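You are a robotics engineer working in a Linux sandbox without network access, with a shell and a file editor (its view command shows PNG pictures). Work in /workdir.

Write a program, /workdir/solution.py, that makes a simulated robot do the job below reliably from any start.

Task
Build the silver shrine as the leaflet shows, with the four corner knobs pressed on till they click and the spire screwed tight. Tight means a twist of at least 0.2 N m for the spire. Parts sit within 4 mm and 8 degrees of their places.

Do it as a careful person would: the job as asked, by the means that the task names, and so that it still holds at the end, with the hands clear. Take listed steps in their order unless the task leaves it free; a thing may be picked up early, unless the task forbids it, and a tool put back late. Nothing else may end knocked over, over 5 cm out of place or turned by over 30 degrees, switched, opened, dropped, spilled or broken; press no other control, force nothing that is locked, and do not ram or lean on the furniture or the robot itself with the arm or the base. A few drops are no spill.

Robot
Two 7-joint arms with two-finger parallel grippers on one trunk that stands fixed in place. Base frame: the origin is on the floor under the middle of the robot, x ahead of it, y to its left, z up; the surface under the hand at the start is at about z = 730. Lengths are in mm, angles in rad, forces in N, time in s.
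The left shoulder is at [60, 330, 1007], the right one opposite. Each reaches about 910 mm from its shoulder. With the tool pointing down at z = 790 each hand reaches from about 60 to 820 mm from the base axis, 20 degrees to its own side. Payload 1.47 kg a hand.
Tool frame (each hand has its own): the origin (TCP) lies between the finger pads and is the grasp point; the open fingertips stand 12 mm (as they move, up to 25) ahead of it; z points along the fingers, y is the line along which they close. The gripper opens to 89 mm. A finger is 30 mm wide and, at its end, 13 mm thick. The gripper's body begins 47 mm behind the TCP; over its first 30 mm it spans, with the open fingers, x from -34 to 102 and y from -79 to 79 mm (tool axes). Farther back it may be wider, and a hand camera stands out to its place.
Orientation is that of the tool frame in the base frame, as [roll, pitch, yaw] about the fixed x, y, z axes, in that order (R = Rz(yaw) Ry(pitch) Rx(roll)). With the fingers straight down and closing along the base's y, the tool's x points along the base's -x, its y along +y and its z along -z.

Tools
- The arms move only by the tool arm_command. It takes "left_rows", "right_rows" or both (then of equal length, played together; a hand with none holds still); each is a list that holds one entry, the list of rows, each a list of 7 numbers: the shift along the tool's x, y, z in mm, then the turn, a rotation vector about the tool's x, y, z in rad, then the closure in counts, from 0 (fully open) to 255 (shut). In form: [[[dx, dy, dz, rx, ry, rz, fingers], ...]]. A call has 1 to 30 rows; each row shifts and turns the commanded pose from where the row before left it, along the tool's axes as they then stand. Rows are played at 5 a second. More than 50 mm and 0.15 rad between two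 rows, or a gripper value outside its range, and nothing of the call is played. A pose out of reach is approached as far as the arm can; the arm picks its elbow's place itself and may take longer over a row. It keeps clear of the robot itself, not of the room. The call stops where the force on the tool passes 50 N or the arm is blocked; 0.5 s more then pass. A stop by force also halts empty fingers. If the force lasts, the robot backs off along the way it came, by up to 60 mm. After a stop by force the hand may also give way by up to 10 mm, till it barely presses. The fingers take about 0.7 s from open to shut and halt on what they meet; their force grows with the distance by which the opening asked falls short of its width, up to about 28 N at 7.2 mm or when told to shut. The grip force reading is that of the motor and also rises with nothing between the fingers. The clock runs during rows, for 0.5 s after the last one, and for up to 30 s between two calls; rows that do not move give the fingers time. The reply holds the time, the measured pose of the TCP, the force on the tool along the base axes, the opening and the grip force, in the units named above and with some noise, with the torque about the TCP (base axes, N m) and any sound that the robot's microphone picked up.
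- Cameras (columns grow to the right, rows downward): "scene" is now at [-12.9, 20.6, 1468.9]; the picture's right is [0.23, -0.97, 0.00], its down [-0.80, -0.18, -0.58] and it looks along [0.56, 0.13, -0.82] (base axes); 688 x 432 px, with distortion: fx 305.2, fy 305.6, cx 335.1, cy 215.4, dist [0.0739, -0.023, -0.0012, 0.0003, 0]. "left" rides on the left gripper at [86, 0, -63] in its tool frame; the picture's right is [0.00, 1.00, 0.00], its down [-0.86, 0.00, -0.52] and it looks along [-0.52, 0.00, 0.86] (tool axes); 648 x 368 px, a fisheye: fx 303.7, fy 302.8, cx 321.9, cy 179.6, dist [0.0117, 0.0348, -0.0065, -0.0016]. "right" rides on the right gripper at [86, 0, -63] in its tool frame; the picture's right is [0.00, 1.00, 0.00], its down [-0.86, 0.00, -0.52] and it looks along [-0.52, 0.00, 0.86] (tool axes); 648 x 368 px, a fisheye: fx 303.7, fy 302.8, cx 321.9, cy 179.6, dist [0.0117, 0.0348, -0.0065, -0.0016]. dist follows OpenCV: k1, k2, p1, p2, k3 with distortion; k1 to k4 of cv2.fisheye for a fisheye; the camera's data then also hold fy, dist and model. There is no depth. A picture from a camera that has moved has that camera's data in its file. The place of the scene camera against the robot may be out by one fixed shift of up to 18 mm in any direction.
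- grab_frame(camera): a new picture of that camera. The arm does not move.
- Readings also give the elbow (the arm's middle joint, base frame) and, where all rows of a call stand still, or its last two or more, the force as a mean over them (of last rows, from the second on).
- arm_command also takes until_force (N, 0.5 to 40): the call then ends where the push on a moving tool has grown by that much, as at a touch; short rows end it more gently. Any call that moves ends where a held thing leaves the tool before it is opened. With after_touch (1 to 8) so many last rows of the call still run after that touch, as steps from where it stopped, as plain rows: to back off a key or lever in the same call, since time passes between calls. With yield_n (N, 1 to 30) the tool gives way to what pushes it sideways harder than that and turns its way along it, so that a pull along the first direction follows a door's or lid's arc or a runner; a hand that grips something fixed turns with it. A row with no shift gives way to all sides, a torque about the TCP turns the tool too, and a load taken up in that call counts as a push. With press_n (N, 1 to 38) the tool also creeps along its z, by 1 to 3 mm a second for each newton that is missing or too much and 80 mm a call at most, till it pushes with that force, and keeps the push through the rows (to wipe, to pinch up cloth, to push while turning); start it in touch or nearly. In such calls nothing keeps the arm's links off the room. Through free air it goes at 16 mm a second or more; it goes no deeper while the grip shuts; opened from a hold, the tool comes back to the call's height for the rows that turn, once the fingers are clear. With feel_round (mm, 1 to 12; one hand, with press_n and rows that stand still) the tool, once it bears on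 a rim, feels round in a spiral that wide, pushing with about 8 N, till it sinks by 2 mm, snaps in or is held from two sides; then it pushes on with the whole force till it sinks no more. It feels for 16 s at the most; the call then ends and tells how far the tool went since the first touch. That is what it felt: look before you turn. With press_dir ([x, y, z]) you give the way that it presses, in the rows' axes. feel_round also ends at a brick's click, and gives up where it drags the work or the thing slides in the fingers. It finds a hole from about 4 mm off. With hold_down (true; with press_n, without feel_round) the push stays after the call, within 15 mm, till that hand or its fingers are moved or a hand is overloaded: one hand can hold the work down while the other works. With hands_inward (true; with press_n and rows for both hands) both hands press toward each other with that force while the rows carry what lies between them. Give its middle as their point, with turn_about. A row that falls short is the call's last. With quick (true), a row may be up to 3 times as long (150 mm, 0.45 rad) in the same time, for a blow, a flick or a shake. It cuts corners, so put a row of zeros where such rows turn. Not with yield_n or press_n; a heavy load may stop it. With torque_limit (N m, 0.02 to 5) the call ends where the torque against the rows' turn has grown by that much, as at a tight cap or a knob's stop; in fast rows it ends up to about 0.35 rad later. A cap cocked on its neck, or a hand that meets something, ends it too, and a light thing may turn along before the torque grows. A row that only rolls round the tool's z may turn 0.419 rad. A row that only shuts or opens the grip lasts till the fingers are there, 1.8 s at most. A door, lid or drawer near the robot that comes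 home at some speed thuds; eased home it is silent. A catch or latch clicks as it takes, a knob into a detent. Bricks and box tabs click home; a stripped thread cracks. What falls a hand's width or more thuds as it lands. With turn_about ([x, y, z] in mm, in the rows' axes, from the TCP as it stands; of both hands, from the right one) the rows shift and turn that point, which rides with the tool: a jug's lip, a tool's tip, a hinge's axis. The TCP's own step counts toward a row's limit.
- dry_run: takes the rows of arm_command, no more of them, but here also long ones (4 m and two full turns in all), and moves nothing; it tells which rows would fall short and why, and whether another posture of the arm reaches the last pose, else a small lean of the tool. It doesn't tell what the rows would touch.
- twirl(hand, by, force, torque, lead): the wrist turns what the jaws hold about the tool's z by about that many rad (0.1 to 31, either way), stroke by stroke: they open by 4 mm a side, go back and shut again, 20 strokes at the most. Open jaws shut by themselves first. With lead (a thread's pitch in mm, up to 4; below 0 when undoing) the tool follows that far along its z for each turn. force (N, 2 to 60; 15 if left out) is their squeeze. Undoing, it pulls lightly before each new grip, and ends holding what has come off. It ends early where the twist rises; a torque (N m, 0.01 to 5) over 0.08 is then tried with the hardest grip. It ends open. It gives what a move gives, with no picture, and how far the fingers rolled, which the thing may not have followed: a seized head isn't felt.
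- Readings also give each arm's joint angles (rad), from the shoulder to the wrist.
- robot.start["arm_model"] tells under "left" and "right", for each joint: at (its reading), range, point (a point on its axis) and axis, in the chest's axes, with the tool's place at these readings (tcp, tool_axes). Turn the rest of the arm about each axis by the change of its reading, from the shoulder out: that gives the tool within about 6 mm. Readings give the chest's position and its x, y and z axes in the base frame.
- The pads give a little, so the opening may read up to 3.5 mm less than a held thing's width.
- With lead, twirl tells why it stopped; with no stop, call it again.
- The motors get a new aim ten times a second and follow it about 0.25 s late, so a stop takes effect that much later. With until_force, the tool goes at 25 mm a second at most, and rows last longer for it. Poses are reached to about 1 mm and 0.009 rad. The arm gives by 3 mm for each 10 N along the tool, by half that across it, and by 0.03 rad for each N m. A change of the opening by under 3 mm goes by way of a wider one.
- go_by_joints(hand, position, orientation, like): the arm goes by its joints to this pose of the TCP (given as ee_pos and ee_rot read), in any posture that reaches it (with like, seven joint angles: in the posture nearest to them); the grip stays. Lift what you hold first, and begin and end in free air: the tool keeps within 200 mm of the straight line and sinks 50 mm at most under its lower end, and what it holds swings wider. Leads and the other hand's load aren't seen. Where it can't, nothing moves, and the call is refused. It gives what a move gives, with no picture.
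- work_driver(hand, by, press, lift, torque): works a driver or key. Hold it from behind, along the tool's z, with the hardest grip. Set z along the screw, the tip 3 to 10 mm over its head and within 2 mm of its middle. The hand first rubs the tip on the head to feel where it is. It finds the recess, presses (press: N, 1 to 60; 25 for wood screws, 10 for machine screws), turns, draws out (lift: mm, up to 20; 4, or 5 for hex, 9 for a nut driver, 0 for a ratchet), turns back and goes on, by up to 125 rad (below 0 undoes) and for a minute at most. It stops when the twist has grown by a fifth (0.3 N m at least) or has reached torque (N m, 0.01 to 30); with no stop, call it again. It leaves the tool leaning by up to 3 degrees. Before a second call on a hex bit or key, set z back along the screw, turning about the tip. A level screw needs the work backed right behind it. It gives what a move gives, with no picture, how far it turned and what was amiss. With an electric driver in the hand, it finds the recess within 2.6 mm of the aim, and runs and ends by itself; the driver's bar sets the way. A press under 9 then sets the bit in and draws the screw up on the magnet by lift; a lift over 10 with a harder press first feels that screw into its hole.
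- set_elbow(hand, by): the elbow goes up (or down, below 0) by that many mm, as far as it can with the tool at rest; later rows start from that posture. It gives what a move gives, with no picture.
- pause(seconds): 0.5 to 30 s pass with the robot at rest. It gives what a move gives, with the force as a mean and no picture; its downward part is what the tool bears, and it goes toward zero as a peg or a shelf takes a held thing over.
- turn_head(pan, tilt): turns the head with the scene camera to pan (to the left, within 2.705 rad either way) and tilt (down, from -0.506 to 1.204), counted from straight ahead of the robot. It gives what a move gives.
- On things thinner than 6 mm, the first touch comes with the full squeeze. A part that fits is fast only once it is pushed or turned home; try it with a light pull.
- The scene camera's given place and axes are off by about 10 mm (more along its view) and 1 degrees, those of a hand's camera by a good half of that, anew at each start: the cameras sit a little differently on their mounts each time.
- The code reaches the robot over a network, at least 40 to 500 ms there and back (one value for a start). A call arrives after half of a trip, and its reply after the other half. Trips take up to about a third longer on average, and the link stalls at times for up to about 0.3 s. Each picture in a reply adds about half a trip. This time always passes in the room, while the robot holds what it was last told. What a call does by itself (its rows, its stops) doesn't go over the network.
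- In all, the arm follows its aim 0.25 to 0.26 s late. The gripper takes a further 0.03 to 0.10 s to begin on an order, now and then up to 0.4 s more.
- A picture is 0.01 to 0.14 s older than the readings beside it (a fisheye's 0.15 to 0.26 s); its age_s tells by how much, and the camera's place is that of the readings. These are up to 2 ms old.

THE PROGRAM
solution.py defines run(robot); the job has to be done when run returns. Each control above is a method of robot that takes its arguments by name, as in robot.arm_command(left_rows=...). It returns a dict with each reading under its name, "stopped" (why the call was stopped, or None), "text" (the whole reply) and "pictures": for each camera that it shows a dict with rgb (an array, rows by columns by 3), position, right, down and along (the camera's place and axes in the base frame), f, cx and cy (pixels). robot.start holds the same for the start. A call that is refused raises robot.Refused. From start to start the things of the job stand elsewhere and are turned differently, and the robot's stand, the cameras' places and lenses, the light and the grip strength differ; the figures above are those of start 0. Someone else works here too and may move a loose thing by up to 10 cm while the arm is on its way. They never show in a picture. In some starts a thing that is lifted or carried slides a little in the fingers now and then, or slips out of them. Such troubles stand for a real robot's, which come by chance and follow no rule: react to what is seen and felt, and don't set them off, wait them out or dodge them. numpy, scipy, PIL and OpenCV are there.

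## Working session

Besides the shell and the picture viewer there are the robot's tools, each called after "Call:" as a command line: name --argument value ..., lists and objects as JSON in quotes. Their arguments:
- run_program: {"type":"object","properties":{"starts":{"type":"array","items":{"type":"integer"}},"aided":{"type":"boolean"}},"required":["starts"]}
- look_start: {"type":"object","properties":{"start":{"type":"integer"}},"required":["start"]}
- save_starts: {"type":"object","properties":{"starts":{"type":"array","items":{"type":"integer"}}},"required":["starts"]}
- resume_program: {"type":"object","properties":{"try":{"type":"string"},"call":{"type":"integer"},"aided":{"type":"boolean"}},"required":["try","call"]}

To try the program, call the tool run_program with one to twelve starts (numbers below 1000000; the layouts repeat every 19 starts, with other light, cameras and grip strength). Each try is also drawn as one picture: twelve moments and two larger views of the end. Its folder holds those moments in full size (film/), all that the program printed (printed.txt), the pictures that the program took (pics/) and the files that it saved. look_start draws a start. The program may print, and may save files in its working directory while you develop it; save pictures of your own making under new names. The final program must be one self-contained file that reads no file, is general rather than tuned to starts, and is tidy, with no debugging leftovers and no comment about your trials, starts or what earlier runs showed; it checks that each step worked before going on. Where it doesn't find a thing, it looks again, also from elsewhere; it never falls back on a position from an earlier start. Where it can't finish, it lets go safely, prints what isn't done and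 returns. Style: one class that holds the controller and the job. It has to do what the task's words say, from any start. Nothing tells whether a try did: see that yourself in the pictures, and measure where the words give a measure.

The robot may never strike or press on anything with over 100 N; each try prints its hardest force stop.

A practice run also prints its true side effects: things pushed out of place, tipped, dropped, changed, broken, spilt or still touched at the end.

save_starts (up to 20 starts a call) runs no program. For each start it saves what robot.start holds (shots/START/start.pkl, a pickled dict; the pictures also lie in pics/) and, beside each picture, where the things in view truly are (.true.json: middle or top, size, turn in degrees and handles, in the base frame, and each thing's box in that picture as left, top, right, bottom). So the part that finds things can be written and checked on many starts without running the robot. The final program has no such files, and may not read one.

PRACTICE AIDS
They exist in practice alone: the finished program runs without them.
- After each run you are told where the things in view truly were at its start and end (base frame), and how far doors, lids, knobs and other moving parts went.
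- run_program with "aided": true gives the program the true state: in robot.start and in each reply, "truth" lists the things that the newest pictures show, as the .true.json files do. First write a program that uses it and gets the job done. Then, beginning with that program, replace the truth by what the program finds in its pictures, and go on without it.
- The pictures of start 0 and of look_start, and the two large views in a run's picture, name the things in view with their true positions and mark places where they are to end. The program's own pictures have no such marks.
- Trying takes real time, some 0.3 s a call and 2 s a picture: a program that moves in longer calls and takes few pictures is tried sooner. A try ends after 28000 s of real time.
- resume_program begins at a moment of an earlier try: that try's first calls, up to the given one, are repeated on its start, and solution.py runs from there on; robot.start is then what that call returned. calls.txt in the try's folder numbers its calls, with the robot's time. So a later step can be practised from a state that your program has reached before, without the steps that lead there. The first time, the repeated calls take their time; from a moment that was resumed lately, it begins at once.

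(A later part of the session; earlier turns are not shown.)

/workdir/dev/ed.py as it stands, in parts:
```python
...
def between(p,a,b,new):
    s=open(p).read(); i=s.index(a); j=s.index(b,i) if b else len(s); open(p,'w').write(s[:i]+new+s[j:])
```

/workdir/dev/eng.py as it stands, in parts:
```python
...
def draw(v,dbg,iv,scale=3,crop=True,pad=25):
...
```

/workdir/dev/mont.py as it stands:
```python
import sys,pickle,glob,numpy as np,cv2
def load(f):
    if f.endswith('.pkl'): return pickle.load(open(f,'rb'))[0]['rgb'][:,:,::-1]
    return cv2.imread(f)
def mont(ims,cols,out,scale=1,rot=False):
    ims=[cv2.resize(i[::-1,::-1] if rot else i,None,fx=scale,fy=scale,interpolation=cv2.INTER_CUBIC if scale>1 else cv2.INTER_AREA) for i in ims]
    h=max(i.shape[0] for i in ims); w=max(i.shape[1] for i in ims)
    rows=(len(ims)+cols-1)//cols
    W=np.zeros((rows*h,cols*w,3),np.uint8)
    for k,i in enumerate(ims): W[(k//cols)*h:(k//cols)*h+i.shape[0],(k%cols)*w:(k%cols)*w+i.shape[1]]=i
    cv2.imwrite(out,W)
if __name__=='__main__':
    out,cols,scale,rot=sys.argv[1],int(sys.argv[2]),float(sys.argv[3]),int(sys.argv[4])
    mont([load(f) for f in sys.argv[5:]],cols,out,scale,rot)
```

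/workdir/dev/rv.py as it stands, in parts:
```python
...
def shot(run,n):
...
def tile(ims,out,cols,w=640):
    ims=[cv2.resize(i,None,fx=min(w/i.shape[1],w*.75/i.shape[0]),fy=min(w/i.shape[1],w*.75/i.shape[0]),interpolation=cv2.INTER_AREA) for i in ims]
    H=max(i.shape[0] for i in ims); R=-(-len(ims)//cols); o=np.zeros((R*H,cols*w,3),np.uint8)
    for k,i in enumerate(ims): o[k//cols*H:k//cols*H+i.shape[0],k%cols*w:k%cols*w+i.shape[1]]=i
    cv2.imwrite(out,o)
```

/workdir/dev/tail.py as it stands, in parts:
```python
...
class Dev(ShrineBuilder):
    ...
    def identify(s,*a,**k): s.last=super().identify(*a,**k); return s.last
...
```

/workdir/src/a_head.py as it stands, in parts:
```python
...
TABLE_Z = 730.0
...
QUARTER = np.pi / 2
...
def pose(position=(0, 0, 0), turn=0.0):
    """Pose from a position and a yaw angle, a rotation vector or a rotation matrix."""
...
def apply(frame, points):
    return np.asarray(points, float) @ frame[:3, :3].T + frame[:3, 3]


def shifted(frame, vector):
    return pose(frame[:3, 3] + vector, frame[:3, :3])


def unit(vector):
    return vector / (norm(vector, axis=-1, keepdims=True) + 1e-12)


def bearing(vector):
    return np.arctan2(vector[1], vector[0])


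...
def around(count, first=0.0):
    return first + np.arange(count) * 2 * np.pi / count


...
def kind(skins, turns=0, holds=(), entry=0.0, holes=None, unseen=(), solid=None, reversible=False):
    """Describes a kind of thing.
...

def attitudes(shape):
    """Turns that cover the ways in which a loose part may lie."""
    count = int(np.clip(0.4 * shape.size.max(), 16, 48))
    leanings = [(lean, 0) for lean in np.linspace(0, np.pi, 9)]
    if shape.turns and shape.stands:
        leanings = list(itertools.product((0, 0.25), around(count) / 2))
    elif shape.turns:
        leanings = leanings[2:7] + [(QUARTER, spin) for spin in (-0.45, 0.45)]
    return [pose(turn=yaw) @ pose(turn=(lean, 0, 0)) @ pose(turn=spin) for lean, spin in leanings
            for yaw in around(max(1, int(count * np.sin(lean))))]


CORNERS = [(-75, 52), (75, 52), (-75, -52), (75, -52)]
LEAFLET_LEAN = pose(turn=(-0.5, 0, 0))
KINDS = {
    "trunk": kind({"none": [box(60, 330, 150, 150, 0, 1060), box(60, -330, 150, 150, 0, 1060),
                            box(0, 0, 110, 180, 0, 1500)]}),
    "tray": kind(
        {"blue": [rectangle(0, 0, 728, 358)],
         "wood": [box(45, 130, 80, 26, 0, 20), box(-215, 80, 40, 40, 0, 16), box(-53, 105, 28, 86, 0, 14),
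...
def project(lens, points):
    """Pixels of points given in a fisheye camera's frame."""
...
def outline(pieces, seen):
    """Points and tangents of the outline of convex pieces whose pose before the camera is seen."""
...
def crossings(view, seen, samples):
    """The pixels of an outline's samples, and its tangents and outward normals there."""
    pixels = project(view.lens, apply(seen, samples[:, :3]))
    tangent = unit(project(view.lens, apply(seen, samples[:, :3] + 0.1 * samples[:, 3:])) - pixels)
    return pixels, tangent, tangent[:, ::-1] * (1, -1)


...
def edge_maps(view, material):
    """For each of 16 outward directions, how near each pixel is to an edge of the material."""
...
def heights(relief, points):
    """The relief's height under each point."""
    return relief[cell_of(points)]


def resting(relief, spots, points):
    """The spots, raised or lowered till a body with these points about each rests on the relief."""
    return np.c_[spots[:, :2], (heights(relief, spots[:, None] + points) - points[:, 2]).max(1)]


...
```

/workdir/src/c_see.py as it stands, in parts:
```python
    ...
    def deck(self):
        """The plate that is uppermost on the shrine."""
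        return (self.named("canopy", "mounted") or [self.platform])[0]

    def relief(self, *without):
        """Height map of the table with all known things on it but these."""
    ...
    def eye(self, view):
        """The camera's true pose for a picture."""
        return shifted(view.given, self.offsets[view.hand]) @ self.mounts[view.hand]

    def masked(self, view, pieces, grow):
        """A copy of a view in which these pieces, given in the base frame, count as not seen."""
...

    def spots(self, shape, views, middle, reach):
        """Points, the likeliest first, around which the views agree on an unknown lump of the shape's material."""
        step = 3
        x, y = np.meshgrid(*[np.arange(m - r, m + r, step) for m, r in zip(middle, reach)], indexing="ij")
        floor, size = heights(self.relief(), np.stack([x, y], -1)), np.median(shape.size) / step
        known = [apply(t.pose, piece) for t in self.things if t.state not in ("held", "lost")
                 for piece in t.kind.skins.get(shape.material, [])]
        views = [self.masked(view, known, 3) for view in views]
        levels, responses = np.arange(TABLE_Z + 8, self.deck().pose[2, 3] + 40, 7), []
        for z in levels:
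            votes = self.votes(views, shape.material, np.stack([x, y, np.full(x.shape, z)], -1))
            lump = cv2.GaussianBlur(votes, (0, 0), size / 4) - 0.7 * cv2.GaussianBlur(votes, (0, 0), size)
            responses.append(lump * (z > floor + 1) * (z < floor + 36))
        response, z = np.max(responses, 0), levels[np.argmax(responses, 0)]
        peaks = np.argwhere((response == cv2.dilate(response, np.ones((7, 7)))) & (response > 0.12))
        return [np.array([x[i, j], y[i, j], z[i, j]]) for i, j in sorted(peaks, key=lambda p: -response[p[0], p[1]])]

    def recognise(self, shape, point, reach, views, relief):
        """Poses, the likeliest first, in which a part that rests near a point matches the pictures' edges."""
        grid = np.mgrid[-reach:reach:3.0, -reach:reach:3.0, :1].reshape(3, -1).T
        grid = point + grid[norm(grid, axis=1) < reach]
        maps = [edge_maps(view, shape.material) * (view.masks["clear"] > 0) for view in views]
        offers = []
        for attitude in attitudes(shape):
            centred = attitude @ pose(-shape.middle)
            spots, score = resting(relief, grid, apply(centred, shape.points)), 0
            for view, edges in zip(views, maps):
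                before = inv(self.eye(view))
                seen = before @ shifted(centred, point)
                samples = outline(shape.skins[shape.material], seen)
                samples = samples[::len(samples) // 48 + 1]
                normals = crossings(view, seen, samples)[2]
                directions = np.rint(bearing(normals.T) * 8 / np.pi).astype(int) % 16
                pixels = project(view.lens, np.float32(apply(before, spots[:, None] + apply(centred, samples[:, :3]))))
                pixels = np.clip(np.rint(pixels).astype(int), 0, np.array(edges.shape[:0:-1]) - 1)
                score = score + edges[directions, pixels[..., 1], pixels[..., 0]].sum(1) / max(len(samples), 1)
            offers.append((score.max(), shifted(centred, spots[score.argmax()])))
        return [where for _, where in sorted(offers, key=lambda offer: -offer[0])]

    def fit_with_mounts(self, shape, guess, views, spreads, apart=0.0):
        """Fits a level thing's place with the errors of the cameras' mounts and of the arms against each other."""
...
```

```bash
cd /workdir; cat src/f_job.py; cat dev/tail.py; cat dev/res.sh dev/rv.py dev/sn.py dev/lg.py
```

```text
    # -------------------------------------------------------------- handling

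    def rise(self, part, tool):
        """How far the hand must go from a part for the fingers to be well over it."""
        top = apply(part.pose, part.kind.points)[:, 2].max()
        return max(50, top + 15 - apply(tool, np.vstack(finger_pieces(18)))[:, 2].min())

    def inspect(self, plan):
        """Looks closely at a part and ends over it, ready to grip; False if the plan no longer suits."""
        hand, part = plan.take.hand, plan.part
        tool, middle = part.pose @ plan.take.tool, self.centre(part)
        side = np.angle(np.exp(1j * (bearing(tool[:, 1]) + QUARTER - self.outward(hand, middle))))
        turns = side - np.copysign((1.5,) if part.state == "racked" else (3.0, 1.5), side)
        views = self.look_at(hand, middle, turns, 150 + part.kind.size.max() / 2)
        self.travel(hand, shifted(tool, self.rise(part, tool) * approach(tool)))
        views.append(self.photograph(hand))
        relief = self.relief(part)
        if part.state == "racked":
            fit = max((self.refine(part.kind, part.pose, views, LEVEL, spreads, relief)
                       for spreads in ((2.5, 1.5, 1.2), (6, 4, 2.5, 1.5, 1.2))), key=lambda f: f.score)
        else:
            fit = self.settle(part.kind, part.pose, views, relief)
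        if fit.score < 0.12 or (part.state == "loose" and fit.scores[-1] < 0.08):
            part.state, part.carrier = "lost", None
            return False
        suits = near(part.pose, fit.pose, 6, 0.15)
        part.pose = fit.pose
        return suits

    def close_on(self, part, move, tool):
        """Shuts the fingers on a part whose grip is at that tool pose; False if it is not between them."""
        slack = inv(self.tcp(move.hand)) @ tool
        self.jaws(move.hand, 0)
        if abs(self.width(move.hand) - move.grip.width) > 2.5:
            self.jaws(move.hand, move.grip.width + move.spare)
            return False
        part.hold = twist((slack[0, 3], 0, slack[2, 3], 0, rotvec(slack)[1], 0)) @ inv(move.tool)
        part.state, part.carrier, part.grip, self.held[move.hand] = "held", None, move.grip, part
        return True

    def take(self, plan):
        """Grips a part from where inspect has left the hand and lifts it clear."""
        hand, part = plan.take.hand, plan.part
        tool = part.pose @ plan.take.tool
        hover = shifted(tool, self.rise(part, tool) * approach(tool))
        self.jaws(hand, plan.take.grip.width + plan.take.spare)
        if not (self.trim(hand, hover, 1.5)
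                and not self.line(hand, shifted(tool, 3 * approach(tool)), step=10, until_force=5)
                and self.trim(hand, tool) and self.close_on(part, plan.take, tool)):
            self.line(hand, hover, step=10, until_force=10)
            self.snags.append((hand, tool))
            part.state, part.carrier = "seen", None
            raise RuntimeError(f"the {part.name} could not be gripped")
        stuck = self.line(hand, shifted(self.tcp(hand), 25 * UP), step=5, until_force=15)
        if stuck or self.line(hand, shifted(self.tcp(hand), 20 * UP), step=10) or not self.holds(hand):
            raise RuntimeError(f"the {part.name} did not come up")

    def hand_over(self, plan):
        """Gives the held part to the other hand."""
        giver, taker, part = plan.take.hand, plan.put.hand, plan.part
        back = pose((0, 0, -80))
        self.jaws(taker, plan.put.grip.width + plan.put.spare)
        self.travel(giver, plan.meeting @ inv(part.hold))
        tool = self.tcp(giver) @ part.hold @ plan.put.tool
        self.travel(taker, tool @ back)
        if (self.line(taker, tool, step=10, until_force=5) or not self.trim(taker, tool)
                or not self.holds(giver) or not self.close_on(part, plan.put, tool)):
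            self.line(taker, tool @ back, step=10)
            self.snags.append((taker, tool))
            raise RuntimeError(f"the {part.name} could not be handed over")
        self.held[giver] = None
        part.pose = pose(self.centre(part), (plan.base.pose @ plan.target)[:3, :3]) @ pose(-part.kind.middle)
        self.jaws(giver, plan.take.grip.width + 10)
        self.line(giver, self.tcp(giver) @ back, step=10, until_force=8)
        self.park(giver)

    def glance(self, hand):
        """Checks with one picture that the shrine is where it was measured, and corrects by a little."""
        deck = self.deck()
        fit = self.refine(deck.kind, deck.pose, [self.photograph(hand)], (1.5, 1.5, 0.3, 0.002, 0.002, 0.008),
                          (2.5, 1.5, 1.2), self.relief(deck))
        if fit.score < 0.12 or not near(fit.pose, deck.pose, 2, 0.02):
            return False
        self.move_shrine(fit.pose, 0.5)
        return True

    def sink(self, hand, goal, feel):
        """Lowers a held part into its place, feeling for it if need be; True once it sits."""
        entry = self.held[hand].kind.entry

        def gap():
            return self.tcp(hand)[2, 3] - goal[2, 3]

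        def push(force):
            return self.line(hand, shifted(self.tcp(hand), -(gap() + 7) * UP), step=2, until_force=force)

        start = shifted(goal, (entry + 4) * UP)
        if self.line(hand, start, step=8, until_force=5) or not self.trim(hand, start, 0.4):
            return False
        for height in np.arange(entry - 16, 3, -20):
            if self.line(hand, shifted(goal, height * UP), step=2, until_force=5):
                break
        touched = self.line(hand, shifted(goal, -7 * UP), step=2, until_force=5)
        if touched and gap() > 1.5 and self.holds(hand):
            push(10)
        inside, axes = max(3, entry - 4.5), self.tcp(hand)[:3, :3]
        if touched and gap() > inside and self.holds(hand):
            circles = np.vstack([np.zeros(3), *[ring(0, 0, radius, corners=8) for radius in (0.8, 1.4)], np.zeros((2, 3))])
            self.play(hand, [self.row(hand, (*step, 0, 0, 0)) for step in np.diff(circles, axis=0) @ axes],
                      press_n=6, press_dir=(-axes[2]).tolist())
            if feel and gap() > inside and self.holds(hand):
                self.play(hand, [self.row(hand)] * 2, press_n=8, feel_round=4, press_dir=(-axes[2]).tolist())
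            if gap() < inside and self.holds(hand):
                push(6)
        return bool(touched) and gap() < inside and self.holds(hand)

    def put(self, plan):
        """Carries the held part to its place and seats it; the fingers stay on it."""
        hand, part = plan.put.hand, plan.part
        blind = part.name == "canopy" or plan.base is self.tray

        def goal(height=0.0):
            return shifted(plan.base.pose @ plan.target @ inv(part.hold), height * UP)

        hover = part.kind.entry + 25
        for attempt in range(1 if blind else 3):
            self.travel(hand, goal(hover))
            if not blind and (attempt or not self.glance(hand)):
                self.measure_shrine(hand, 2)
                self.travel(hand, goal(hover))
            self.sounds.clear()
            if self.sink(hand, goal(), attempt > 0):
                return
            if not self.holds(hand):
                break
            self.line(hand, goal(hover), step=5, until_force=15)
        self.snags.append((hand, goal()))
        raise RuntimeError(f"the {part.name} did not go into its place")

    def click(self, hand):
        """Presses a knob down until it clicks."""
        for force in (10, 18, 28):
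            if self.heard("snap"):
                return
            self.line(hand, shifted(self.tcp(hand), -12 * UP), step=2, until_force=force)
        if not self.heard("snap"):
            raise RuntimeError("a knob did not click")

    def release(self, hand, spare, state):
        """Opens the fingers on a part that is borne by something else, and lifts the hand off it."""
        part, tool = self.held[hand], self.tcp(hand)
        self.jaws(hand, part.grip.width + spare)
        part.pose, part.state, self.held[hand] = tool @ part.hold, state, None
        self.line(hand, shifted(tool, self.rise(part, tool) * approach(tool)), step=10, until_force=8)

    def put_back(self, hand):
        """Sets the held part down where it was taken."""
        part = self.held[hand]
        spot = resting(self.relief(), part.pose[None, :3, 3], part.kind.points @ part.pose[:3, :3].T)[0]
        tool = pose(spot, part.pose[:3, :3]) @ inv(part.hold)
        self.travel(hand, shifted(tool, 25 * UP))
        self.line(hand, shifted(tool, -25 * UP), step=3, until_force=4)
        self.release(hand, 10, "seen")

    def brace(self, hand, canopy):
        """Bears down on the canopy with two fingertips, so that a twist cannot wring it off its pillars."""
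        side = np.sign(apply(inv(canopy.pose), self.shoulder(hand))[0])
        self.jaws(hand, 40)
        for lean in (0.95, 0.8, 1.1):
            tool = (downward(apply(canopy.pose, (side * 64, 0, 12)), bearing(side * canopy.pose[:, 0]), -lean)
                    @ pose((-15, 0, -fingertip(40))))
            close = shifted(tool, 8 * UP)
            far = close @ pose((0, 0, -110))
            if self.posture(hand, close) is not None and self.follow(hand, far):
                break
        else:
            raise RuntimeError("the canopy cannot be held")
        if (self.line(hand, close, step=15, until_force=6)
                or not self.line(hand, shifted(tool, -8 * UP), step=2, until_force=4)):
            raise RuntimeError("the canopy was not met where it had been seen")
        self.play(hand, [self.row(hand)] * 8, press_n=18, hold_down=True, press_dir=(-self.tcp(hand)[2, :3]).tolist())
        return close, far

    def screw(self, plan):
        """Screws the spire tight while the other hand holds the canopy."""
        hand, helper = plan.put.hand, OTHER[plan.put.hand]
        way_back = self.brace(helper, plan.base)
        tight = False
        for _ in range(4):
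            self.command("twirl", hand=hand, by=17, lead=1, force=28, torque=0.25)
            tight = "torque asked for" in self.state["text"]
            if tight:
                break
        self.opening[hand] = self.width(hand)
        for frame in way_back:
            self.line(helper, frame, step=10)
        if not tight:
            self.release(hand, 10, "seen")
            raise RuntimeError("the spire is not tight")

    # ------------------------------------------------------------------- job

    def carry(self, plan):
        """Carries out a plan, from the grip to the check that the part sits."""
        hand, part = plan.put.hand, plan.part
        self.take(plan)
        if plan.meeting is not None:
            self.hand_over(plan)
        self.put(plan)
        if plan.base is self.tray:
            self.release(hand, plan.put.spare, "seen")
            return
        if part.name == "knob":
            self.click(hand)
        if part.name == "spire":
            self.screw(plan)
        self.release(hand, min(plan.put.spare, 10), "mounted")
        part.pose, part.carrier, part.place = plan.base.pose @ plan.target, plan.base, plan.place
        self.measure_shrine(hand)

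    def advance(self, name, base, places, attempt):
        """Gets one more part of a kind toward one of its free places."""
        for part in self.named(name, "lost"):
            if part.state == "lost":
                self.seek(part, 0.5 * (attempt % 3 - 1))
        for part in self.named(name, "seen"):
            self.examine(part)
        on_shrine = [part for part in self.named(name, "loose")
                     if norm((self.centre(part) - base.pose[:3, 3])[:2]) < 110 and self.centre(part)[2] > MAT_Z + 30]
        parts = on_shrine or self.named(name, "loose") or self.named(name, "racked")
        if not parts:
            raise RuntimeError(f"the {name} was not found")
        plan = self.plan(parts, base, places)
        if plan is None:
            for part in parts:
                part.state = "seen" if part.state == "loose" else part.state
            raise RuntimeError(f"there is no way to bring the {name} to its place")
        if name == "canopy":
            self.measure_shrine(plan.put.hand, 2)
        if self.inspect(plan):
            self.carry(plan)

    def free_hands(self):
        """After a mishap, sets down what is still held and notes what has slipped out."""
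        for hand in sorted(SIDE, key=lambda h: self.held[h] is not None):
            part = self.held[hand]
            if part and self.holds(hand):
                self.park(OTHER[hand])
                self.put_back(hand)
            elif part:
                part.pose, part.state, self.held[hand] = self.tcp(hand) @ part.hold, "lost", None

    def mount(self, name, base, places):
        """Does one step of the leaflet."""
        for attempt in itertools.count():
            free = [p for p in places if not any(t.place is p for t in self.named(name, "mounted"))]
            if not free:
                return
            if attempt == 2 * len(places) + 6:
                raise RuntimeError(f"the {name} could not be mounted")
            try:
                self.free_hands()
                self.advance(name, base, free, attempt)
            except RuntimeError as error:
                print("Trouble:", error)

    def run(self):
        try:
            self.explore()
            for name, base, places in STEPS:
                self.mount(name, self.named(base)[0], places)
            for hand in SIDE:
                self.park(hand)
        except RuntimeError as error:
            print("Not done:", error)


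def run(robot):
    ShrineBuilder(robot).run()


# ======== development harness ========
import pickle, time, traceback
np.set_printoptions(linewidth=200,suppress=True,precision=1)
TN={'arch':'red arch','seat':'lotus seat','cushion':'velvet cushion','vase':'little vase','dome':'shrine dome','platform':'shrine platform'}
def f2(x): return '['+' '.join('%.2f'%v for v in x)+']'
def short(T): return '%s t%d'%(np.round(T[:3,3]).astype(int),np.degrees(tilt(T)))
class Dev(ShrineBuilder):
    n=0; pics=0; t0=time.time(); c0=time.process_time(); DROP={}
    def log(s,*a):
        with open('log.txt','a') as f: print('%d %.0fs'%(s.n,s.state['t']),*a,file=f)
    @classmethod
    def restore(c,robot,path):
        d=pickle.load(open(path,'rb')); s=c(robot); T=d.pop('things'); d.pop('arms'); d.pop('chest'); vars(s).update(d)
        s.things=[Record(**t) for t in T]
        for t in s.things:
            t.kind=KINDS[t.name]; t.carrier=None if t.carrier is None else s.things[t.carrier]
            if getattr(t,'place',None) is not None: t.place=[p for n,_,P in STEPS if n==t.name for p in P if np.allclose(p,t.place)][0]
        s.tray=s.named('tray')[0]; s.platform=s.named('platform')[0]; s.explore=lambda:None; return s
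    def command(s,tool,**k):
        s.n+=1
        try: r=super().command(tool,**k)
        except s.robot.Refused as e: s.log('REFUSED',tool,str(e)[:150]); raise
        st=s.state
        if s.sounds and s.sounds!=getattr(s,'_snd',None): s.log('HEARD',s.sounds[-1])
        s._snd=list(s.sounds)
        if r and 'as much as was asked' not in r: s.log('STOP',tool,r[:140])
        if tool=='twirl' or k.get('feel_round'): s.log(tool,st['text'].split('head pan')[1][22:].replace('\n','; ')[:300])
        return r
    def photograph(s,hand):
        g=s.robot.grab_frame; keep={}
        class R:
            Refused=s.robot.Refused
            def __getattr__(_,n): return getattr(real,n)
            def grab_frame(_,**k): keep.update(g(**k)); return keep
        real=s.robot; s.robot=R()
        try: v=super().photograph(hand)
        finally: s.robot=real
        s.n+=1; s.pics+=1; v.id=s.pics
        if 'truth' in keep: s.state['truth']=keep['truth']
        P=dict(keep['pictures'][hand])
        pickle.dump((P,s.offsets,{k:x for k,x in s.state.items() if k not in('pictures','arm_model')},s.mounts,[(t.name,t.pose,t.state,getattr(t,'hold',None)) for t in s.things]),open(f'p{s.pics:03d}_{hand}_.pkl','wb'))
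        return v
    def snapshot(s,tag):
        pickle.dump({k:v for k,v in vars(s).items() if k not in('robot','state','things','held','tray','platform','last','postures','explore')}|{'things':[{k:(v if k not in('kind','carrier','place') else None if k=='kind' or v is None else [i for i,u in enumerate(s.things) if u is v][0] if k=='carrier' else v) for k,v in vars(t).items()} for t in s.things]},open(f'snap_{s.n}_{tag}.pkl','wb'))
    def true(s,p,T=None):
        L=[t for t in s.state.get('truth',[]) if t['name']==TN.get(p.name,p.name) or p.name in t['name']]
        if not L: return ''
        c=apply(p.pose if T is None else T,p.kind.middle); t=min(L,key=lambda t:norm(c-t['centre']))
        return 'TRUE %s t%s'%(c-t['centre'],t['tilt']) if norm(c-t['centre'])<25 else 'TRUE? %s'%[(t['centre'],t['tilt']) for t in L if len(L)<3]
    def fit_with_mounts(s,*a):
        f=super().fit_with_mounts(*a); s.log('mounts %.2f min %.2f n %d'%(f.score,np.nanmin(f.scores),len(f.scores)),f.pose[:3,3],f.offsets['left']); return f
    def find_lost(s,views):
        lost=[t for t in s.things if t.state=='lost']; super().find_lost(views)
        s.log('found p%d'%s.pics,' '.join('%s %s;'%(t.name,short(t.pose)) if t.state!='lost' else t.name+' MISSING;' for t in lost))
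    def refine(s,*a,**k): s.last=super().refine(*a,**k); return s.last
    def settle(s,*a,**k): s.last=super().settle(*a,**k); return s.last
    def identify(s,*a,**k): s.last=super().identify(*a,**k); return s.last
    def examine(s,p):
        a=s.centre(p); super().examine(p); s.log('examine p%d'%s.pics,p.name,p.state,'%.2f'%s.last.score,short(p.pose),'moved',s.centre(p)-a,s.true(p))
    def advance(s,name,*a):
        s.snapshot(name)
        try: super().advance(name,*a)
        except RuntimeError as e: s.log('TROUBLE',e); raise
    def seek(s,part,turn):
        super().seek(part,turn)
        if part.state=='lost' and s.SKIP: s.log('  lost',s.true(part) if part.pose is not None else ''); raise LookupError('not found')
    UNTIL=None; SKIP=False
    def mount(s,name,*a):
        try: super().mount(name,*a)
        except (RuntimeError,LookupError) as e:
            if not s.SKIP or name in('pillar','canopy') or type(e) not in(RuntimeError,LookupError): raise
            s.log('SKIP',name,e); s.fails=0
            for t in s.named(name,'lost'): t.state='held'
        if name==s.UNTIL: raise LookupError('until')
    def plan(s,parts,*a,**k):
        p=super().plan(parts,*a,**k)
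        if not p:
            s.fails=getattr(s,'fails',0)+1
            if s.fails>1: raise LookupError('no plan')
        if p: s.log('PLAN',p.part.name,p.take.hand,'cost %.1f lean %.2f spare %d'%(p.cost,p.take.grip.lean,p.take.spare),short(p.part.pose),'->','STATION' if p.base is s.tray else p.place[:2,3],'HANDOVER' if p.meeting is not None else '','cpu %.0f real %.0f'%(time.process_time()-s.c0,time.time()-s.t0))
        return p
    def inspect(s,plan):
        a=plan.part.pose; r=super().inspect(plan); p=plan.part
        s.log('  inspect p%d'%s.pics,r,'%.2f'%s.last.score,f2(s.last.scores),'moved',(p.pose-a)[:3,3],'t%.0f'%np.degrees(tilt(p.pose)),s.true(p)); return r
    def close_on(s,part,move,tool):
        r=super().close_on(part,move,tool)
        if not r or abs(s.width(move.hand)-move.grip.width)>1.2: s.log('  close',r,s.width(move.hand))
        return r
    def glance(s,hand):
        a=s.deck().pose; r=super().glance(hand); s.log('  glance p%d'%s.pics,r,'%.2f'%s.last.score,(s.last.pose-a)[:3,3],'yaw %.1f'%np.degrees(rotvec(inv(a)@s.last.pose)[2])); return r
    def track_shrine(s,views):
        a=s.deck().pose; r=super().track_shrine(views); b=s.deck().pose; f=s.refine(s.deck().kind,b,views,LEVEL,(1.2,),s.relief(s.deck()))
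        s.log('  track p%d'%s.pics,r is not None,'%.2f'%f.score,f2(f.scores),(b-a)[:2,3],'yaw %.1f'%np.degrees(rotvec(inv(a)@b)[2]),s.true(s.deck())); return r
    def sink(s,hand,goal,feel):
        part=s.held[hand]; t=s.true(part,s.tcp(hand)@part.hold); n=s.n
        r=super().sink(hand,goal,feel); s.log('  sink',bool(r),(s.tcp(hand)-goal)[:3,3],'calls',s.n-n,'w',s.width(hand),'held',t); return r
    def put(s,plan):
        name,hand=plan.part.name,plan.put.hand
        if s.DROP.get(name):
            s.DROP[name]-=1; rng=np.random.default_rng(int(1000*s.state['t'])); now=s.tcp(hand)
            goal=shifted(plan.base.pose@plan.target@inv(plan.part.hold),(plan.part.kind.entry+25)*UP); out,back,_=s.route(hand,goal)
            mid=shifted(back,rng.uniform(0,1)*(out-back)[:3,3]); s.line(hand,out)
            if s.posture(hand,mid) is not None: s.follow(hand,mid)
            s.opening[hand]=plan.put.grip.width+6; v=rng.normal(size=2)*6; s.play(hand,[s.row(hand,(*v,0,0,0,0))]*3); s.jaws(hand,0); s.log('INJECTED DROP',name,short(s.tcp(hand)@plan.part.hold))
        super().put(plan)
def go(d):
    try: d.run()
    except LookupError as e: d.log(repr(e) if type(e) is LookupError else traceback.format_exc())
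    except Exception: d.log(traceback.format_exc()); print(traceback.format_exc()[-700:])
    d.log('END cpu %.0f real %.0f'%(time.process_time()-d.c0,time.time()-d.t0))
def run(robot): go(Dev(robot))
#!/bin/sh
# res.sh RUN SNAPNUMBER "python statements on d"
cd /workdir; f=$(ls runs/$1/snap_$2_*.pkl)
printf "def run(robot):\n    d=Dev.restore(robot,'/workdir/$f')\n    $3\n    go(d)\n" > /tmp/res.py; sh dev/build.sh /tmp/res.py
"""replay helpers: rebuild a builder from a saved picture"""
from off import *
def shot(run,n):
    f=glob.glob(f'/workdir/runs/{run}*/p{n:03d}_*.pkl')[0]
    P,offs,st,mounts,things=pickle.load(open(f,"rb"))
    b=blank(); b.offsets=offs or b.offsets; b.mounts=mounts; b.state=st; b.held={h:None for h in SIDE}; b.calibrated=True
    v=read_picture(P,'left' if '_left' in f else 'right'); v.state=st; v.file=f
    for name,T,state,hold in things:
        t=b.add(name,T,state); t.hold=hold
        if state=='held': b.held[v.hand]=t
    b.tray=(b.named('tray') or [None])[0]
    if b.named('platform'): b.platform=b.named('platform')[0]
    v.hands=[apply(b.tcp(h),p) for h in SIDE for p in finger_pieces(min(b.width(h),OPEN))]
    v.hands+=[apply(b.tcp(h)@t.hold,p) for h,t in b.held.items() if t for p in t.kind.pieces]
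    return b,b.masked(v,v.hands,4)
def tile(ims,out,cols,w=640):
    ims=[cv2.resize(i,None,fx=min(w/i.shape[1],w*.75/i.shape[0]),fy=min(w/i.shape[1],w*.75/i.shape[0]),interpolation=cv2.INTER_AREA) for i in ims]
    H=max(i.shape[0] for i in ims); R=-(-len(ims)//cols); o=np.zeros((R*H,cols*w,3),np.uint8)
    for k,i in enumerate(ims): o[k//cols*H:k//cols*H+i.shape[0],k%cols*w:k%cols*w+i.shape[1]]=i
    cv2.imwrite(out,o)
"""plan from a snapshot, offline"""
from kin import *
def snap(run,tag=None,n=None):
    F=sorted(glob.glob(f'/workdir/runs/{run}/snap_*'),key=lambda f:int(f.split('snap_')[1].split('_')[0]))
    f=[f for f in F if (n is None or f'snap_{n}_' in f) and (tag is None or tag in f)][-1]; d=pickle.load(open(f,'rb'))
    b=Kin([(t['name'],t['pose'],t['state']) for t in d['things'] if t['name']!='trunk']); b.arms=d['arms']; b.chest=d['chest']
    for t,u in zip(b.things[1:],[t for t in d['things'] if t['name']!='trunk']):
        if t.state=='seen': t.state='loose'
        if u.get('place') is not None: t.place=[p for n,_,P in STEPS if n==t.name for p in P if np.allclose(p,u['place'])][0]
    return b
def step(name): return [(base,P) for n,base,P in STEPS if n==name][0]
if __name__=='__main__':
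    b=snap('022_start105'); part=b.named('vase','loose')[0]; P=step('vase')[1]
    t=time.time(); p=b.plan_carry([part],b.platform,P,('mount',)); print(time.time()-t,p and (p.cost,p.take.hand,p.take.grip.lean,p.take.grip.height))
    t=time.time(); p=b.plan_handover(part,b.platform,P); print(time.time()-t,p and (p.cost,p.take.hand,p.take.grip.lean,p.take.grip.height,p.put.grip.lean,p.meeting))
    print({k:len(v.grips) for k,v in KINDS.items()})
"""show only what is out of the ordinary in the logs of a run"""
import sys,re,glob,numpy as np
def vec(s): return np.array([float(x) for x in s.split()])
for d in sorted(glob.glob(f'/workdir/runs/{sys.argv[1]}*')):
    try: L=open(d+'/log.txt').read().split('\n')
    except OSError: continue
    print('==',d.split('/')[-1]); plan=None; shown=0; lim=int(sys.argv[2]) if len(sys.argv)>2 else 25
    for l in L:
        w=l.split(); 
        if len(w)<3: continue
        k=w[2]; V=[vec(x) for x in re.findall(r'\[([-\d. na]+)\]',l)]; show=True
        if k=='PLAN':
            plan=re.sub(r' cpu.*','',l); show='STATION' in l or 'HANDOVER' in l or 'lean 0.00' not in l or float(w[6])>3; l=plan
            if show: plan=None
        elif k in('mounts',): show=float(w[5])<0.12
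        elif k=='found': show='MISSING' in l or int(w[0])>120
        elif k=='HEARD': show='snap' not in l
        elif k=='check': show='BAD' in l
        elif k=='examine': show='lost' in l or float(w[6])<0.2 or 'TRUE?' in l or ('TRUE' in l and abs(V[-1]).max()>2) or ' t0 ' not in l
        elif k=='inspect': show='False' in l or float(w[5])<0.17 or ('TRUE ' in l and abs(V[-1]).max()>1.7)
        elif k=='glance': show='False' in l or abs(V[0]).max()>1.3
        elif k=='track': show='False' in l or abs(V[1]).max()>1.3
        elif k=='sink': show='False' in l or V[0][2]>2 or abs(V[0][:2]).max()>2
        elif k=='twirl': show='stopped' in l
        if show and (shown<lim or k=='END'):
            if plan and k!='END': print('  ('+plan[:110]+')'); plan=None
            print(' ',l[:190]); shown+=1
```

```bash
cd /workdir; export OMP_NUM_THREADS=1 OPENBLAS_NUM_THREADS=1; cat dev/off.py dev/kin.py | head -120; cat runs/025_start105/log.txt | cut -c1-200 | head -40; cd dev; python3 -c "
from rv import *
ims=[shot('025_start105',n)[1].rgb[...,::-1] for n in (31,32,33,34)]
tile(ims,'/tmp/a.png',2,648)
"
```

```text
"""offline harness"""
import pickle,glob,time,sys,numpy as np,cv2,os
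np.set_printoptions(linewidth=200,suppress=True,precision=2)
src=''.join(open(f).read() for f in sorted(glob.glob('/workdir/src/[a-h]_*.py')))
if 'class ShrineBuilder' not in src: src=src.replace('    # ------------------------------------------------------------- the model','class ShrineBuilder:\n    # the model')
open('/tmp/sol_off.py','w').write(src); sys.path.insert(0,'/tmp'); sys.path.insert(0,'/workdir/dev')
from sol_off import *
from mont import mont
def blank():
    b=ShrineBuilder.__new__(ShrineBuilder); b.things=[]; b.mounts={h:np.eye(4) for h in SIDE}; b.offsets={h:np.zeros(3) for h in SIDE}; return b
def load(f):
    P,_,st=pickle.load(open(f,'rb')); v=read_picture(P,'left' if '_left' in f else 'right'); v.state=st; v.file=f; return v
def views(s,kind='*'): return [load(f) for f in sorted(glob.glob(f'/workdir/data/{s}/p*t_{kind}.pkl'))]
def truth(s): return pickle.load(open(f'/workdir/data/{s}/p001_scene_.pkl','rb'))[1]['truth']
def calibrated(s):
    b=blank(); c=pickle.load(open(f'/workdir/data/cal{s}.pkl','rb')); b.mounts={h:twist(c[h][:6]) for h in c}; return b
def draw(b,v,items,scale=3,pad=25,crop=True,gain=1.3):
    im=cv2.resize(np.clip(v.rgb[:,:,::-1]*gain,0,255).astype(np.uint8),None,fx=scale,fy=scale,interpolation=cv2.INTER_CUBIC); U=[]
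    for shape,T in items:
        seen=inv(b.eye(v))@T
        for m,E in [(m,outline(p,seen)) for m,p in shape.skins.items()]+([(None,shape.holes)] if shape.holes is not None else []):
            if not len(E): continue
            uv,n,off,s,vis=find_edges(v,seen,E,m,1.2); U.append(uv)
            for a,o,w in zip(uv,off,s): cv2.circle(im,tuple(((a+.5)*scale-.5).round().astype(int).tolist()),1 if scale>3 else 0,(0,255,0) if w>.1 and abs(o)<1 else (255,0,255),-1)
    if crop and U:
        U=np.vstack(U); a=np.maximum(U.min(0)-pad,0).astype(int)*scale; c=np.maximum((U.max(0)+pad).astype(int)*scale,a+5); im=im[a[1]:c[1],a[0]:c[0]]
        if not im.size: im=np.zeros((5,5,3),np.uint8)
    return im
def tcp(st,h): return pose(st[h+'_ee_pos'],Rotation.from_euler('xyz',st[h+'_ee_rot']).as_matrix())
def fingers(b,v): return b.masked(v,[apply(tcp(v.state,v.hand),p) for p in finger_pieces(v.state[v.hand+'_width'])],4)
def setup(s):
    b=calibrated(s); S=[fingers(b,v) for v in views(s,'survey')]; V=S+[fingers(b,v) for v in views(s,'cal')]; tr=truth(s)
    P=[t for t in tr if t['name']=='shrine platform'][0]; Tp=pose(P['centre'],np.radians(P['yaw']))@pose((0,11,18))
    A=[t for t in tr if t['name']=='red arch'][0]; Tt=pose((*A['centre'][:2],745),np.radians(A['yaw']))@pose((-45,-130,0))
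    b.add('platform',Tp,'loose')
    f=b.refine(KINDS['tray'],Tt,S,(5,5,.1,.001,.001,.02),relief=b.relief()); tray=b.add('tray',f.pose,'fixed')
    for n,L in RACKS.items():
        for T in L: b.add(n,tray.pose@T,'racked',tray)
    R=b.relief()
    F=[b.refine(KINDS['leaflet'],tray.pose@pose((x,225,-15)),V,(30,15,.1,.01,.01,.06),(20,12,8,5,3,2),R,tray.pose) for x in (-60,20)]
    f=max(F,key=lambda f:f.score); b.add('leaflet',f.pose,'fixed'); b.note='leaflet %s %s'%((inv(tray.pose)@f.pose)[:3,3],['%.2f'%f.score for f in F])
    return b,S,V,tr,tray,Tp,Tt
"""kinematic dry run of the whole job on a saved layout"""
from off import *
from model15 import MODEL
class Rb:
    Refused=ValueError
    start={'arm_model':MODEL,'chest position':[0,0,1007.1],'chest axes':np.eye(3).tolist()}
class Kin(ShrineBuilder):
    def __init__(s,world):
        super().__init__(Rb); s.calibrated=True; s.out=[]; s.calls=0; s.w={h:0 for h in SIDE}
        s.add('trunk',np.eye(4),'fixed')
        for n,T,st in world: s.add(n,T,st)
        s.tray=s.named('tray')[0]; s.platform=s.named('platform')[0]
        for h in SIDE: s.set(h,s.rest_pose(h)); s.state[h+'_width']=OPEN
    def set(s,h,T,q=None):
        s.state[h+'_ee_pos']=T[:3,3]; s.state[h+'_ee_rot']=Rotation.from_matrix(T[:3,:3]).as_euler('xyz')
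        q=s.posture(h,T) if q is None else q
        if q is None: s.out.append('NOIK %s %s'%(h,np.round(T[:3,3])))
        else: s.state[h+'_joint angles']=q
    def command(s,tool,**k):
        s.calls+=1; s.state['text']='torque asked for'
        if tool=='go_by_joints': s.set(k['hand'],pose(k['position'],Rotation.from_euler('xyz',k['orientation']).as_matrix()),np.array(k['like']))
        if tool=='arm_command':
            for h in SIDE:
                if h+'_rows' in k:
                    T=s.tcp(h)
                    for r in k[h+'_rows'][0]: T=T@twist(np.array(r[:6]))
                    s.set(h,T); s.state[h+'_width']=s.opening[h] or s.w[h]
            if k.get('until_force')==4: return 'touch'
    def photograph(s,hand): return 1
    def refine(s,shape,guess,*a,**k): return Record(pose=guess,score=1,scores=[1])
    def settle(s,shape,guess,*a,**k): return Record(pose=guess,score=1,scores=[1])
    def examine(s,p): p.state='loose'
    def sink(s,hand,goal,*a): s.line(hand,goal); return True
    def click(s,h): pass
    def close_on(s,part,move,tool): s.w[move.hand]=move.grip.width; return super().close_on(part,move,tool)
    def plan(s,*a,**k):
        t=time.time(); p=super().plan(*a,**k)
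        if p: s.out.append('%s%s%.1f%s%s%s%s'%(p.part.name[:3],p.take.hand[0].upper(),p.cost,'' if not p.take.grip.lean else '/%.2f'%p.take.grip.lean,'>ST' if p.base is s.tray else '','>HO' if p.meeting is not None else '','(%ds)'%(time.time()-t) if time.time()-t>5 else ''))
        else: raise LookupError('no plan %s (%ds)'%(a[0][0].name,time.time()-t))
        return p
    def seek(s,*a): raise LookupError('lost')
    def brace(s,h,c):
        s.w[h]=0; r=super().brace(h,c); s.out.append('brace %s'%np.round(s.joints(h),1)); return r
    def mount(s,name,*a):
        try: super().mount(name,*a)
        except (RuntimeError,LookupError) as e:
            s.out.append('FAIL %s'%e); s.held={h:None for h in SIDE}
if __name__=='__main__':
  for n in map(int,sys.argv[1:]):
    t0=time.time(); b=Kin(pickle.load(open(f'/workdir/data/world{n}.pkl','rb')))
    b.explore=lambda:None; b.run(); print(n,'%.0fs'%(time.time()-t0),' '.join(b.out),flush=True)
97 159s PLAN arch right cost 0.4 lean 0.00 spare 18 [582  57 765] t0 -> [ 0. 52.]  cpu 0 real 67
107 181s   inspect p30 True 0.44 [0.37 0.46] moved [-0.1 -0.3  0. ] t0 TRUE [-0.1 -0.6  0.7] t0
120 201s INJECTED DROP arch [497  63 821] t0
121 202s TROUBLE the arch slipped out
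136 230s found p34 arch MISSING;
160 280s found p40 arch MISSING;
160 280s TROUBLE the arch was not found
175 315s found p44 arch MISSING;
197 365s found p50 arch MISSING;
197 365s TROUBLE the arch was not found
212 399s found p54 arch MISSING;
234 438s found p60 arch MISSING;
234 438s TROUBLE the arch was not found
249 470s found p64 arch MISSING;
271 515s found p70 arch MISSING;
271 515s TROUBLE the arch was not found
286 546s found p74 arch MISSING;
308 593s found p80 arch MISSING;
308 593s TROUBLE the arch was not found
323 625s found p84 arch MISSING;
345 666s found p90 arch MISSING;
345 666s TROUBLE the arch was not found
360 697s found p94 arch MISSING;
382 745s found p100 arch MISSING;
382 745s TROUBLE the arch was not found
382 745s END cpu 175 real 596
```

View /tmp/a.png

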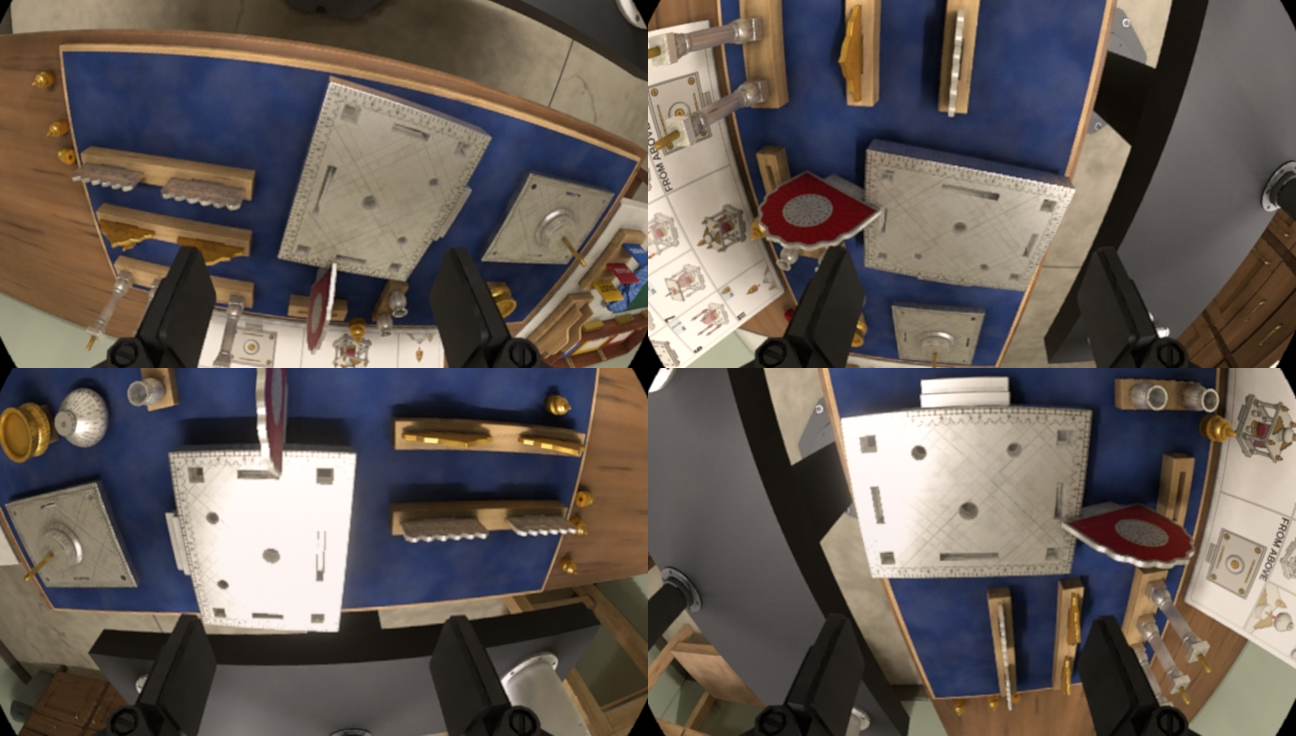

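```bash
cd /workdir; export OMP_NUM_THREADS=1 OPENBLAS_NUM_THREADS=1; cat dev/ed.py; PYTHONPATH=dev python3 - <<'E'
from ed import *
between('src/a_head.py','def attitudes(shape):','CORNERS = [',
'''def attitudes(shape):
    """Turns that cover the ways in which a loose part may lie."""
    count = int(np.clip(0.4 * shape.size.max(), 16, 48))
    if shape.turns == 2 and not shape.stands:
        return [pose(turn=yaw) @ pose(turn=(lean, 0, 0)) @ pose(turn=(0, spin, 0))
                for lean, yaws in zip(np.linspace(0, QUARTER, 6), (np.arange(12) * np.pi / 12,
                                                                  *map(around, (20, 18, 14, 8, 1))))
                for yaw in yaws for spin in around(count)]
    leanings = [(lean, 0) for lean in np.linspace(0, np.pi, 21 if shape.turns else 9)]
    if shape.turns == 2:
        leanings = list(itertools.product((0, 0.25), around(count) / 2))
    return [pose(turn=yaw) @ pose(turn=(lean, 0, 0)) @ pose(turn=spin) for lean, spin in leanings
            for yaw in around(max(1, int(count * np.sin(lean))))]


''')
between('src/c_see.py','    def spots(self','    def fit_with_mounts',
'''    def spots(self, shape, views, middle, reach):
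        """Points, the likeliest first, around which the views agree on an unknown lump of the shape's material."""
        step = 3
        x, y = np.meshgrid(*[np.arange(m - r, m + r, step) for m, r in zip(middle, reach)], indexing="ij")
        floor, size = heights(self.relief(), np.stack([x, y], -1)), min(np.median(shape.size), 45) / step
        known = [apply(t.pose, piece) for t in self.things if t.state not in ("held", "lost")
                 for piece in t.kind.skins.get(shape.material, [])]
        views = [self.masked(view, known, 3) for view in views]
        levels, responses = np.arange(TABLE_Z + 8, self.deck().pose[2, 3] + 40, 7), []
        for z in levels:
            votes = self.votes(views, shape.material, np.stack([x, y, np.full(x.shape, z)], -1))
            lump = cv2.GaussianBlur(votes, (0, 0), size / 4) - 0.7 * cv2.GaussianBlur(votes, (0, 0), size)
            responses.append(lump * (z > floor + 1) * (z < floor + max(36, 0.7 * shape.size.max())))
        response, z = np.max(responses, 0), levels[np.argmax(responses, 0)]
        response = np.float32(response * (response > 0.12))
        if shape.size.max() > 60:
            response = cv2.GaussianBlur(response ** 2, (0, 0), shape.size.max() / (5 * step))
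        peaks = np.argwhere((response == cv2.dilate(response, np.ones((7, 7)))) & (response > 0.001))
        return [np.array([x[i, j], y[i, j], z[i, j]]) for i, j in sorted(peaks, key=lambda p: -response[p[0], p[1]])]

    def recognise(self, shape, point, reach, views, relief):
        """Poses, the likeliest first, in which a part that rests near a point matches the pictures' edges."""
        @functools.lru_cache(None)
        def silhouette(eye):
            samples = outline(shape.skins[shape.material], pose(-shape.middle - 60 * np.array(eye)))
            return samples[::len(samples) // 48 + 1]

        grid = np.mgrid[-reach:reach:3.0, -reach:reach:3.0, :1].reshape(3, -1).T
        grid = point + grid[norm(grid, axis=1) < reach]
        maps = [edge_maps(view, shape.material) * (view.masks["clear"] > 0) for view in views]
        befores, offers = [inv(self.eye(view)) for view in views], []
        for attitude in attitudes(shape):
            centred = attitude @ pose(-shape.middle)
            spots, score = resting(relief, grid, apply(centred, shape.points)), 0
            for view, edges, before in zip(views, maps, befores):
                seen = before @ shifted(centred, point)
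                samples = silhouette(tuple(np.rint(4.5 * unit(inv(seen)[:3, 3] - shape.middle))))
                normals = crossings(view, seen, samples)[2]
                directions = np.rint(bearing(normals.T) * 8 / np.pi).astype(int) % 16
                pixels = project(view.lens, np.float32(apply(before, spots[:, None] + apply(centred, samples[:, :3]))))
                pixels = np.clip(np.rint(pixels).astype(int), 0, np.array(edges.shape[:0:-1]) - 1)
                score = score + edges[directions, pixels[..., 1], pixels[..., 0]].sum(1) / max(len(samples), 1)
            offers.append((score.max(), shifted(centred, spots[score.argmax()])))
        return [where for _, where in sorted(offers, key=lambda offer: -offer[0])]

''')
E
cat > dev/r4.py <<'E'
from rv import *
def lost(run,ns,name,state='lost'):
    S=[shot(run,n) for n in ns]; b=S[-1][0]; V=[v for _,v in S]
    return b,V
if __name__=='__main__':
    b,V=lost('025_start105',(31,32,33,34),'arch'); sh=KINDS['arch']
    print(len(attitudes(sh)),len(attitudes(KINDS['pillar'])),len(attitudes(KINDS['gable'])))
    t=time.time(); P=b.spots(sh,V,b.tray.pose[:2,3]+(20,-30),(240,440)); print(time.time()-t,P[:5])
    t=time.time(); f=b.identify('arch',P[0],V,b.relief(),6); print(time.time()-t,f.score,apply(f.pose,sh.middle),f.pose)
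    tile([draw(b,v,[(sh,f.pose)]) for v in V],'/tmp/a.png',4,320)
E
cd dev; python3 r4.py
```

```text
import os; os.chdir('/workdir')
def edit(p,*pairs):
    s=open(p).read()
    for a,b in pairs:
        assert s.count(a)==1,(p,a,s.count(a)); s=s.replace(a,b)
    open(p,'w').write(s)
def between(p,a,b,new):
    s=open(p).read(); i=s.index(a); j=s.index(b,i) if b else len(s); open(p,'w').write(s[:i]+new+s[j:])
3066 600 2336
0.41176676750183105 [array([541.  ,  48.64, 815.  ]), array([577.  , 105.64, 780.  ]), array([427.  , 510.64, 794.  ])]
38.02924346923828 0.3207275637387248 [512.76  47.74 803.23] [[  0.91   0.1    0.4  497.78]
 [ -0.09   0.99  -0.04  49.31]
 [ -0.4    0.     0.92 768.89]
 [  0.     0.     0.     1.  ]]
```

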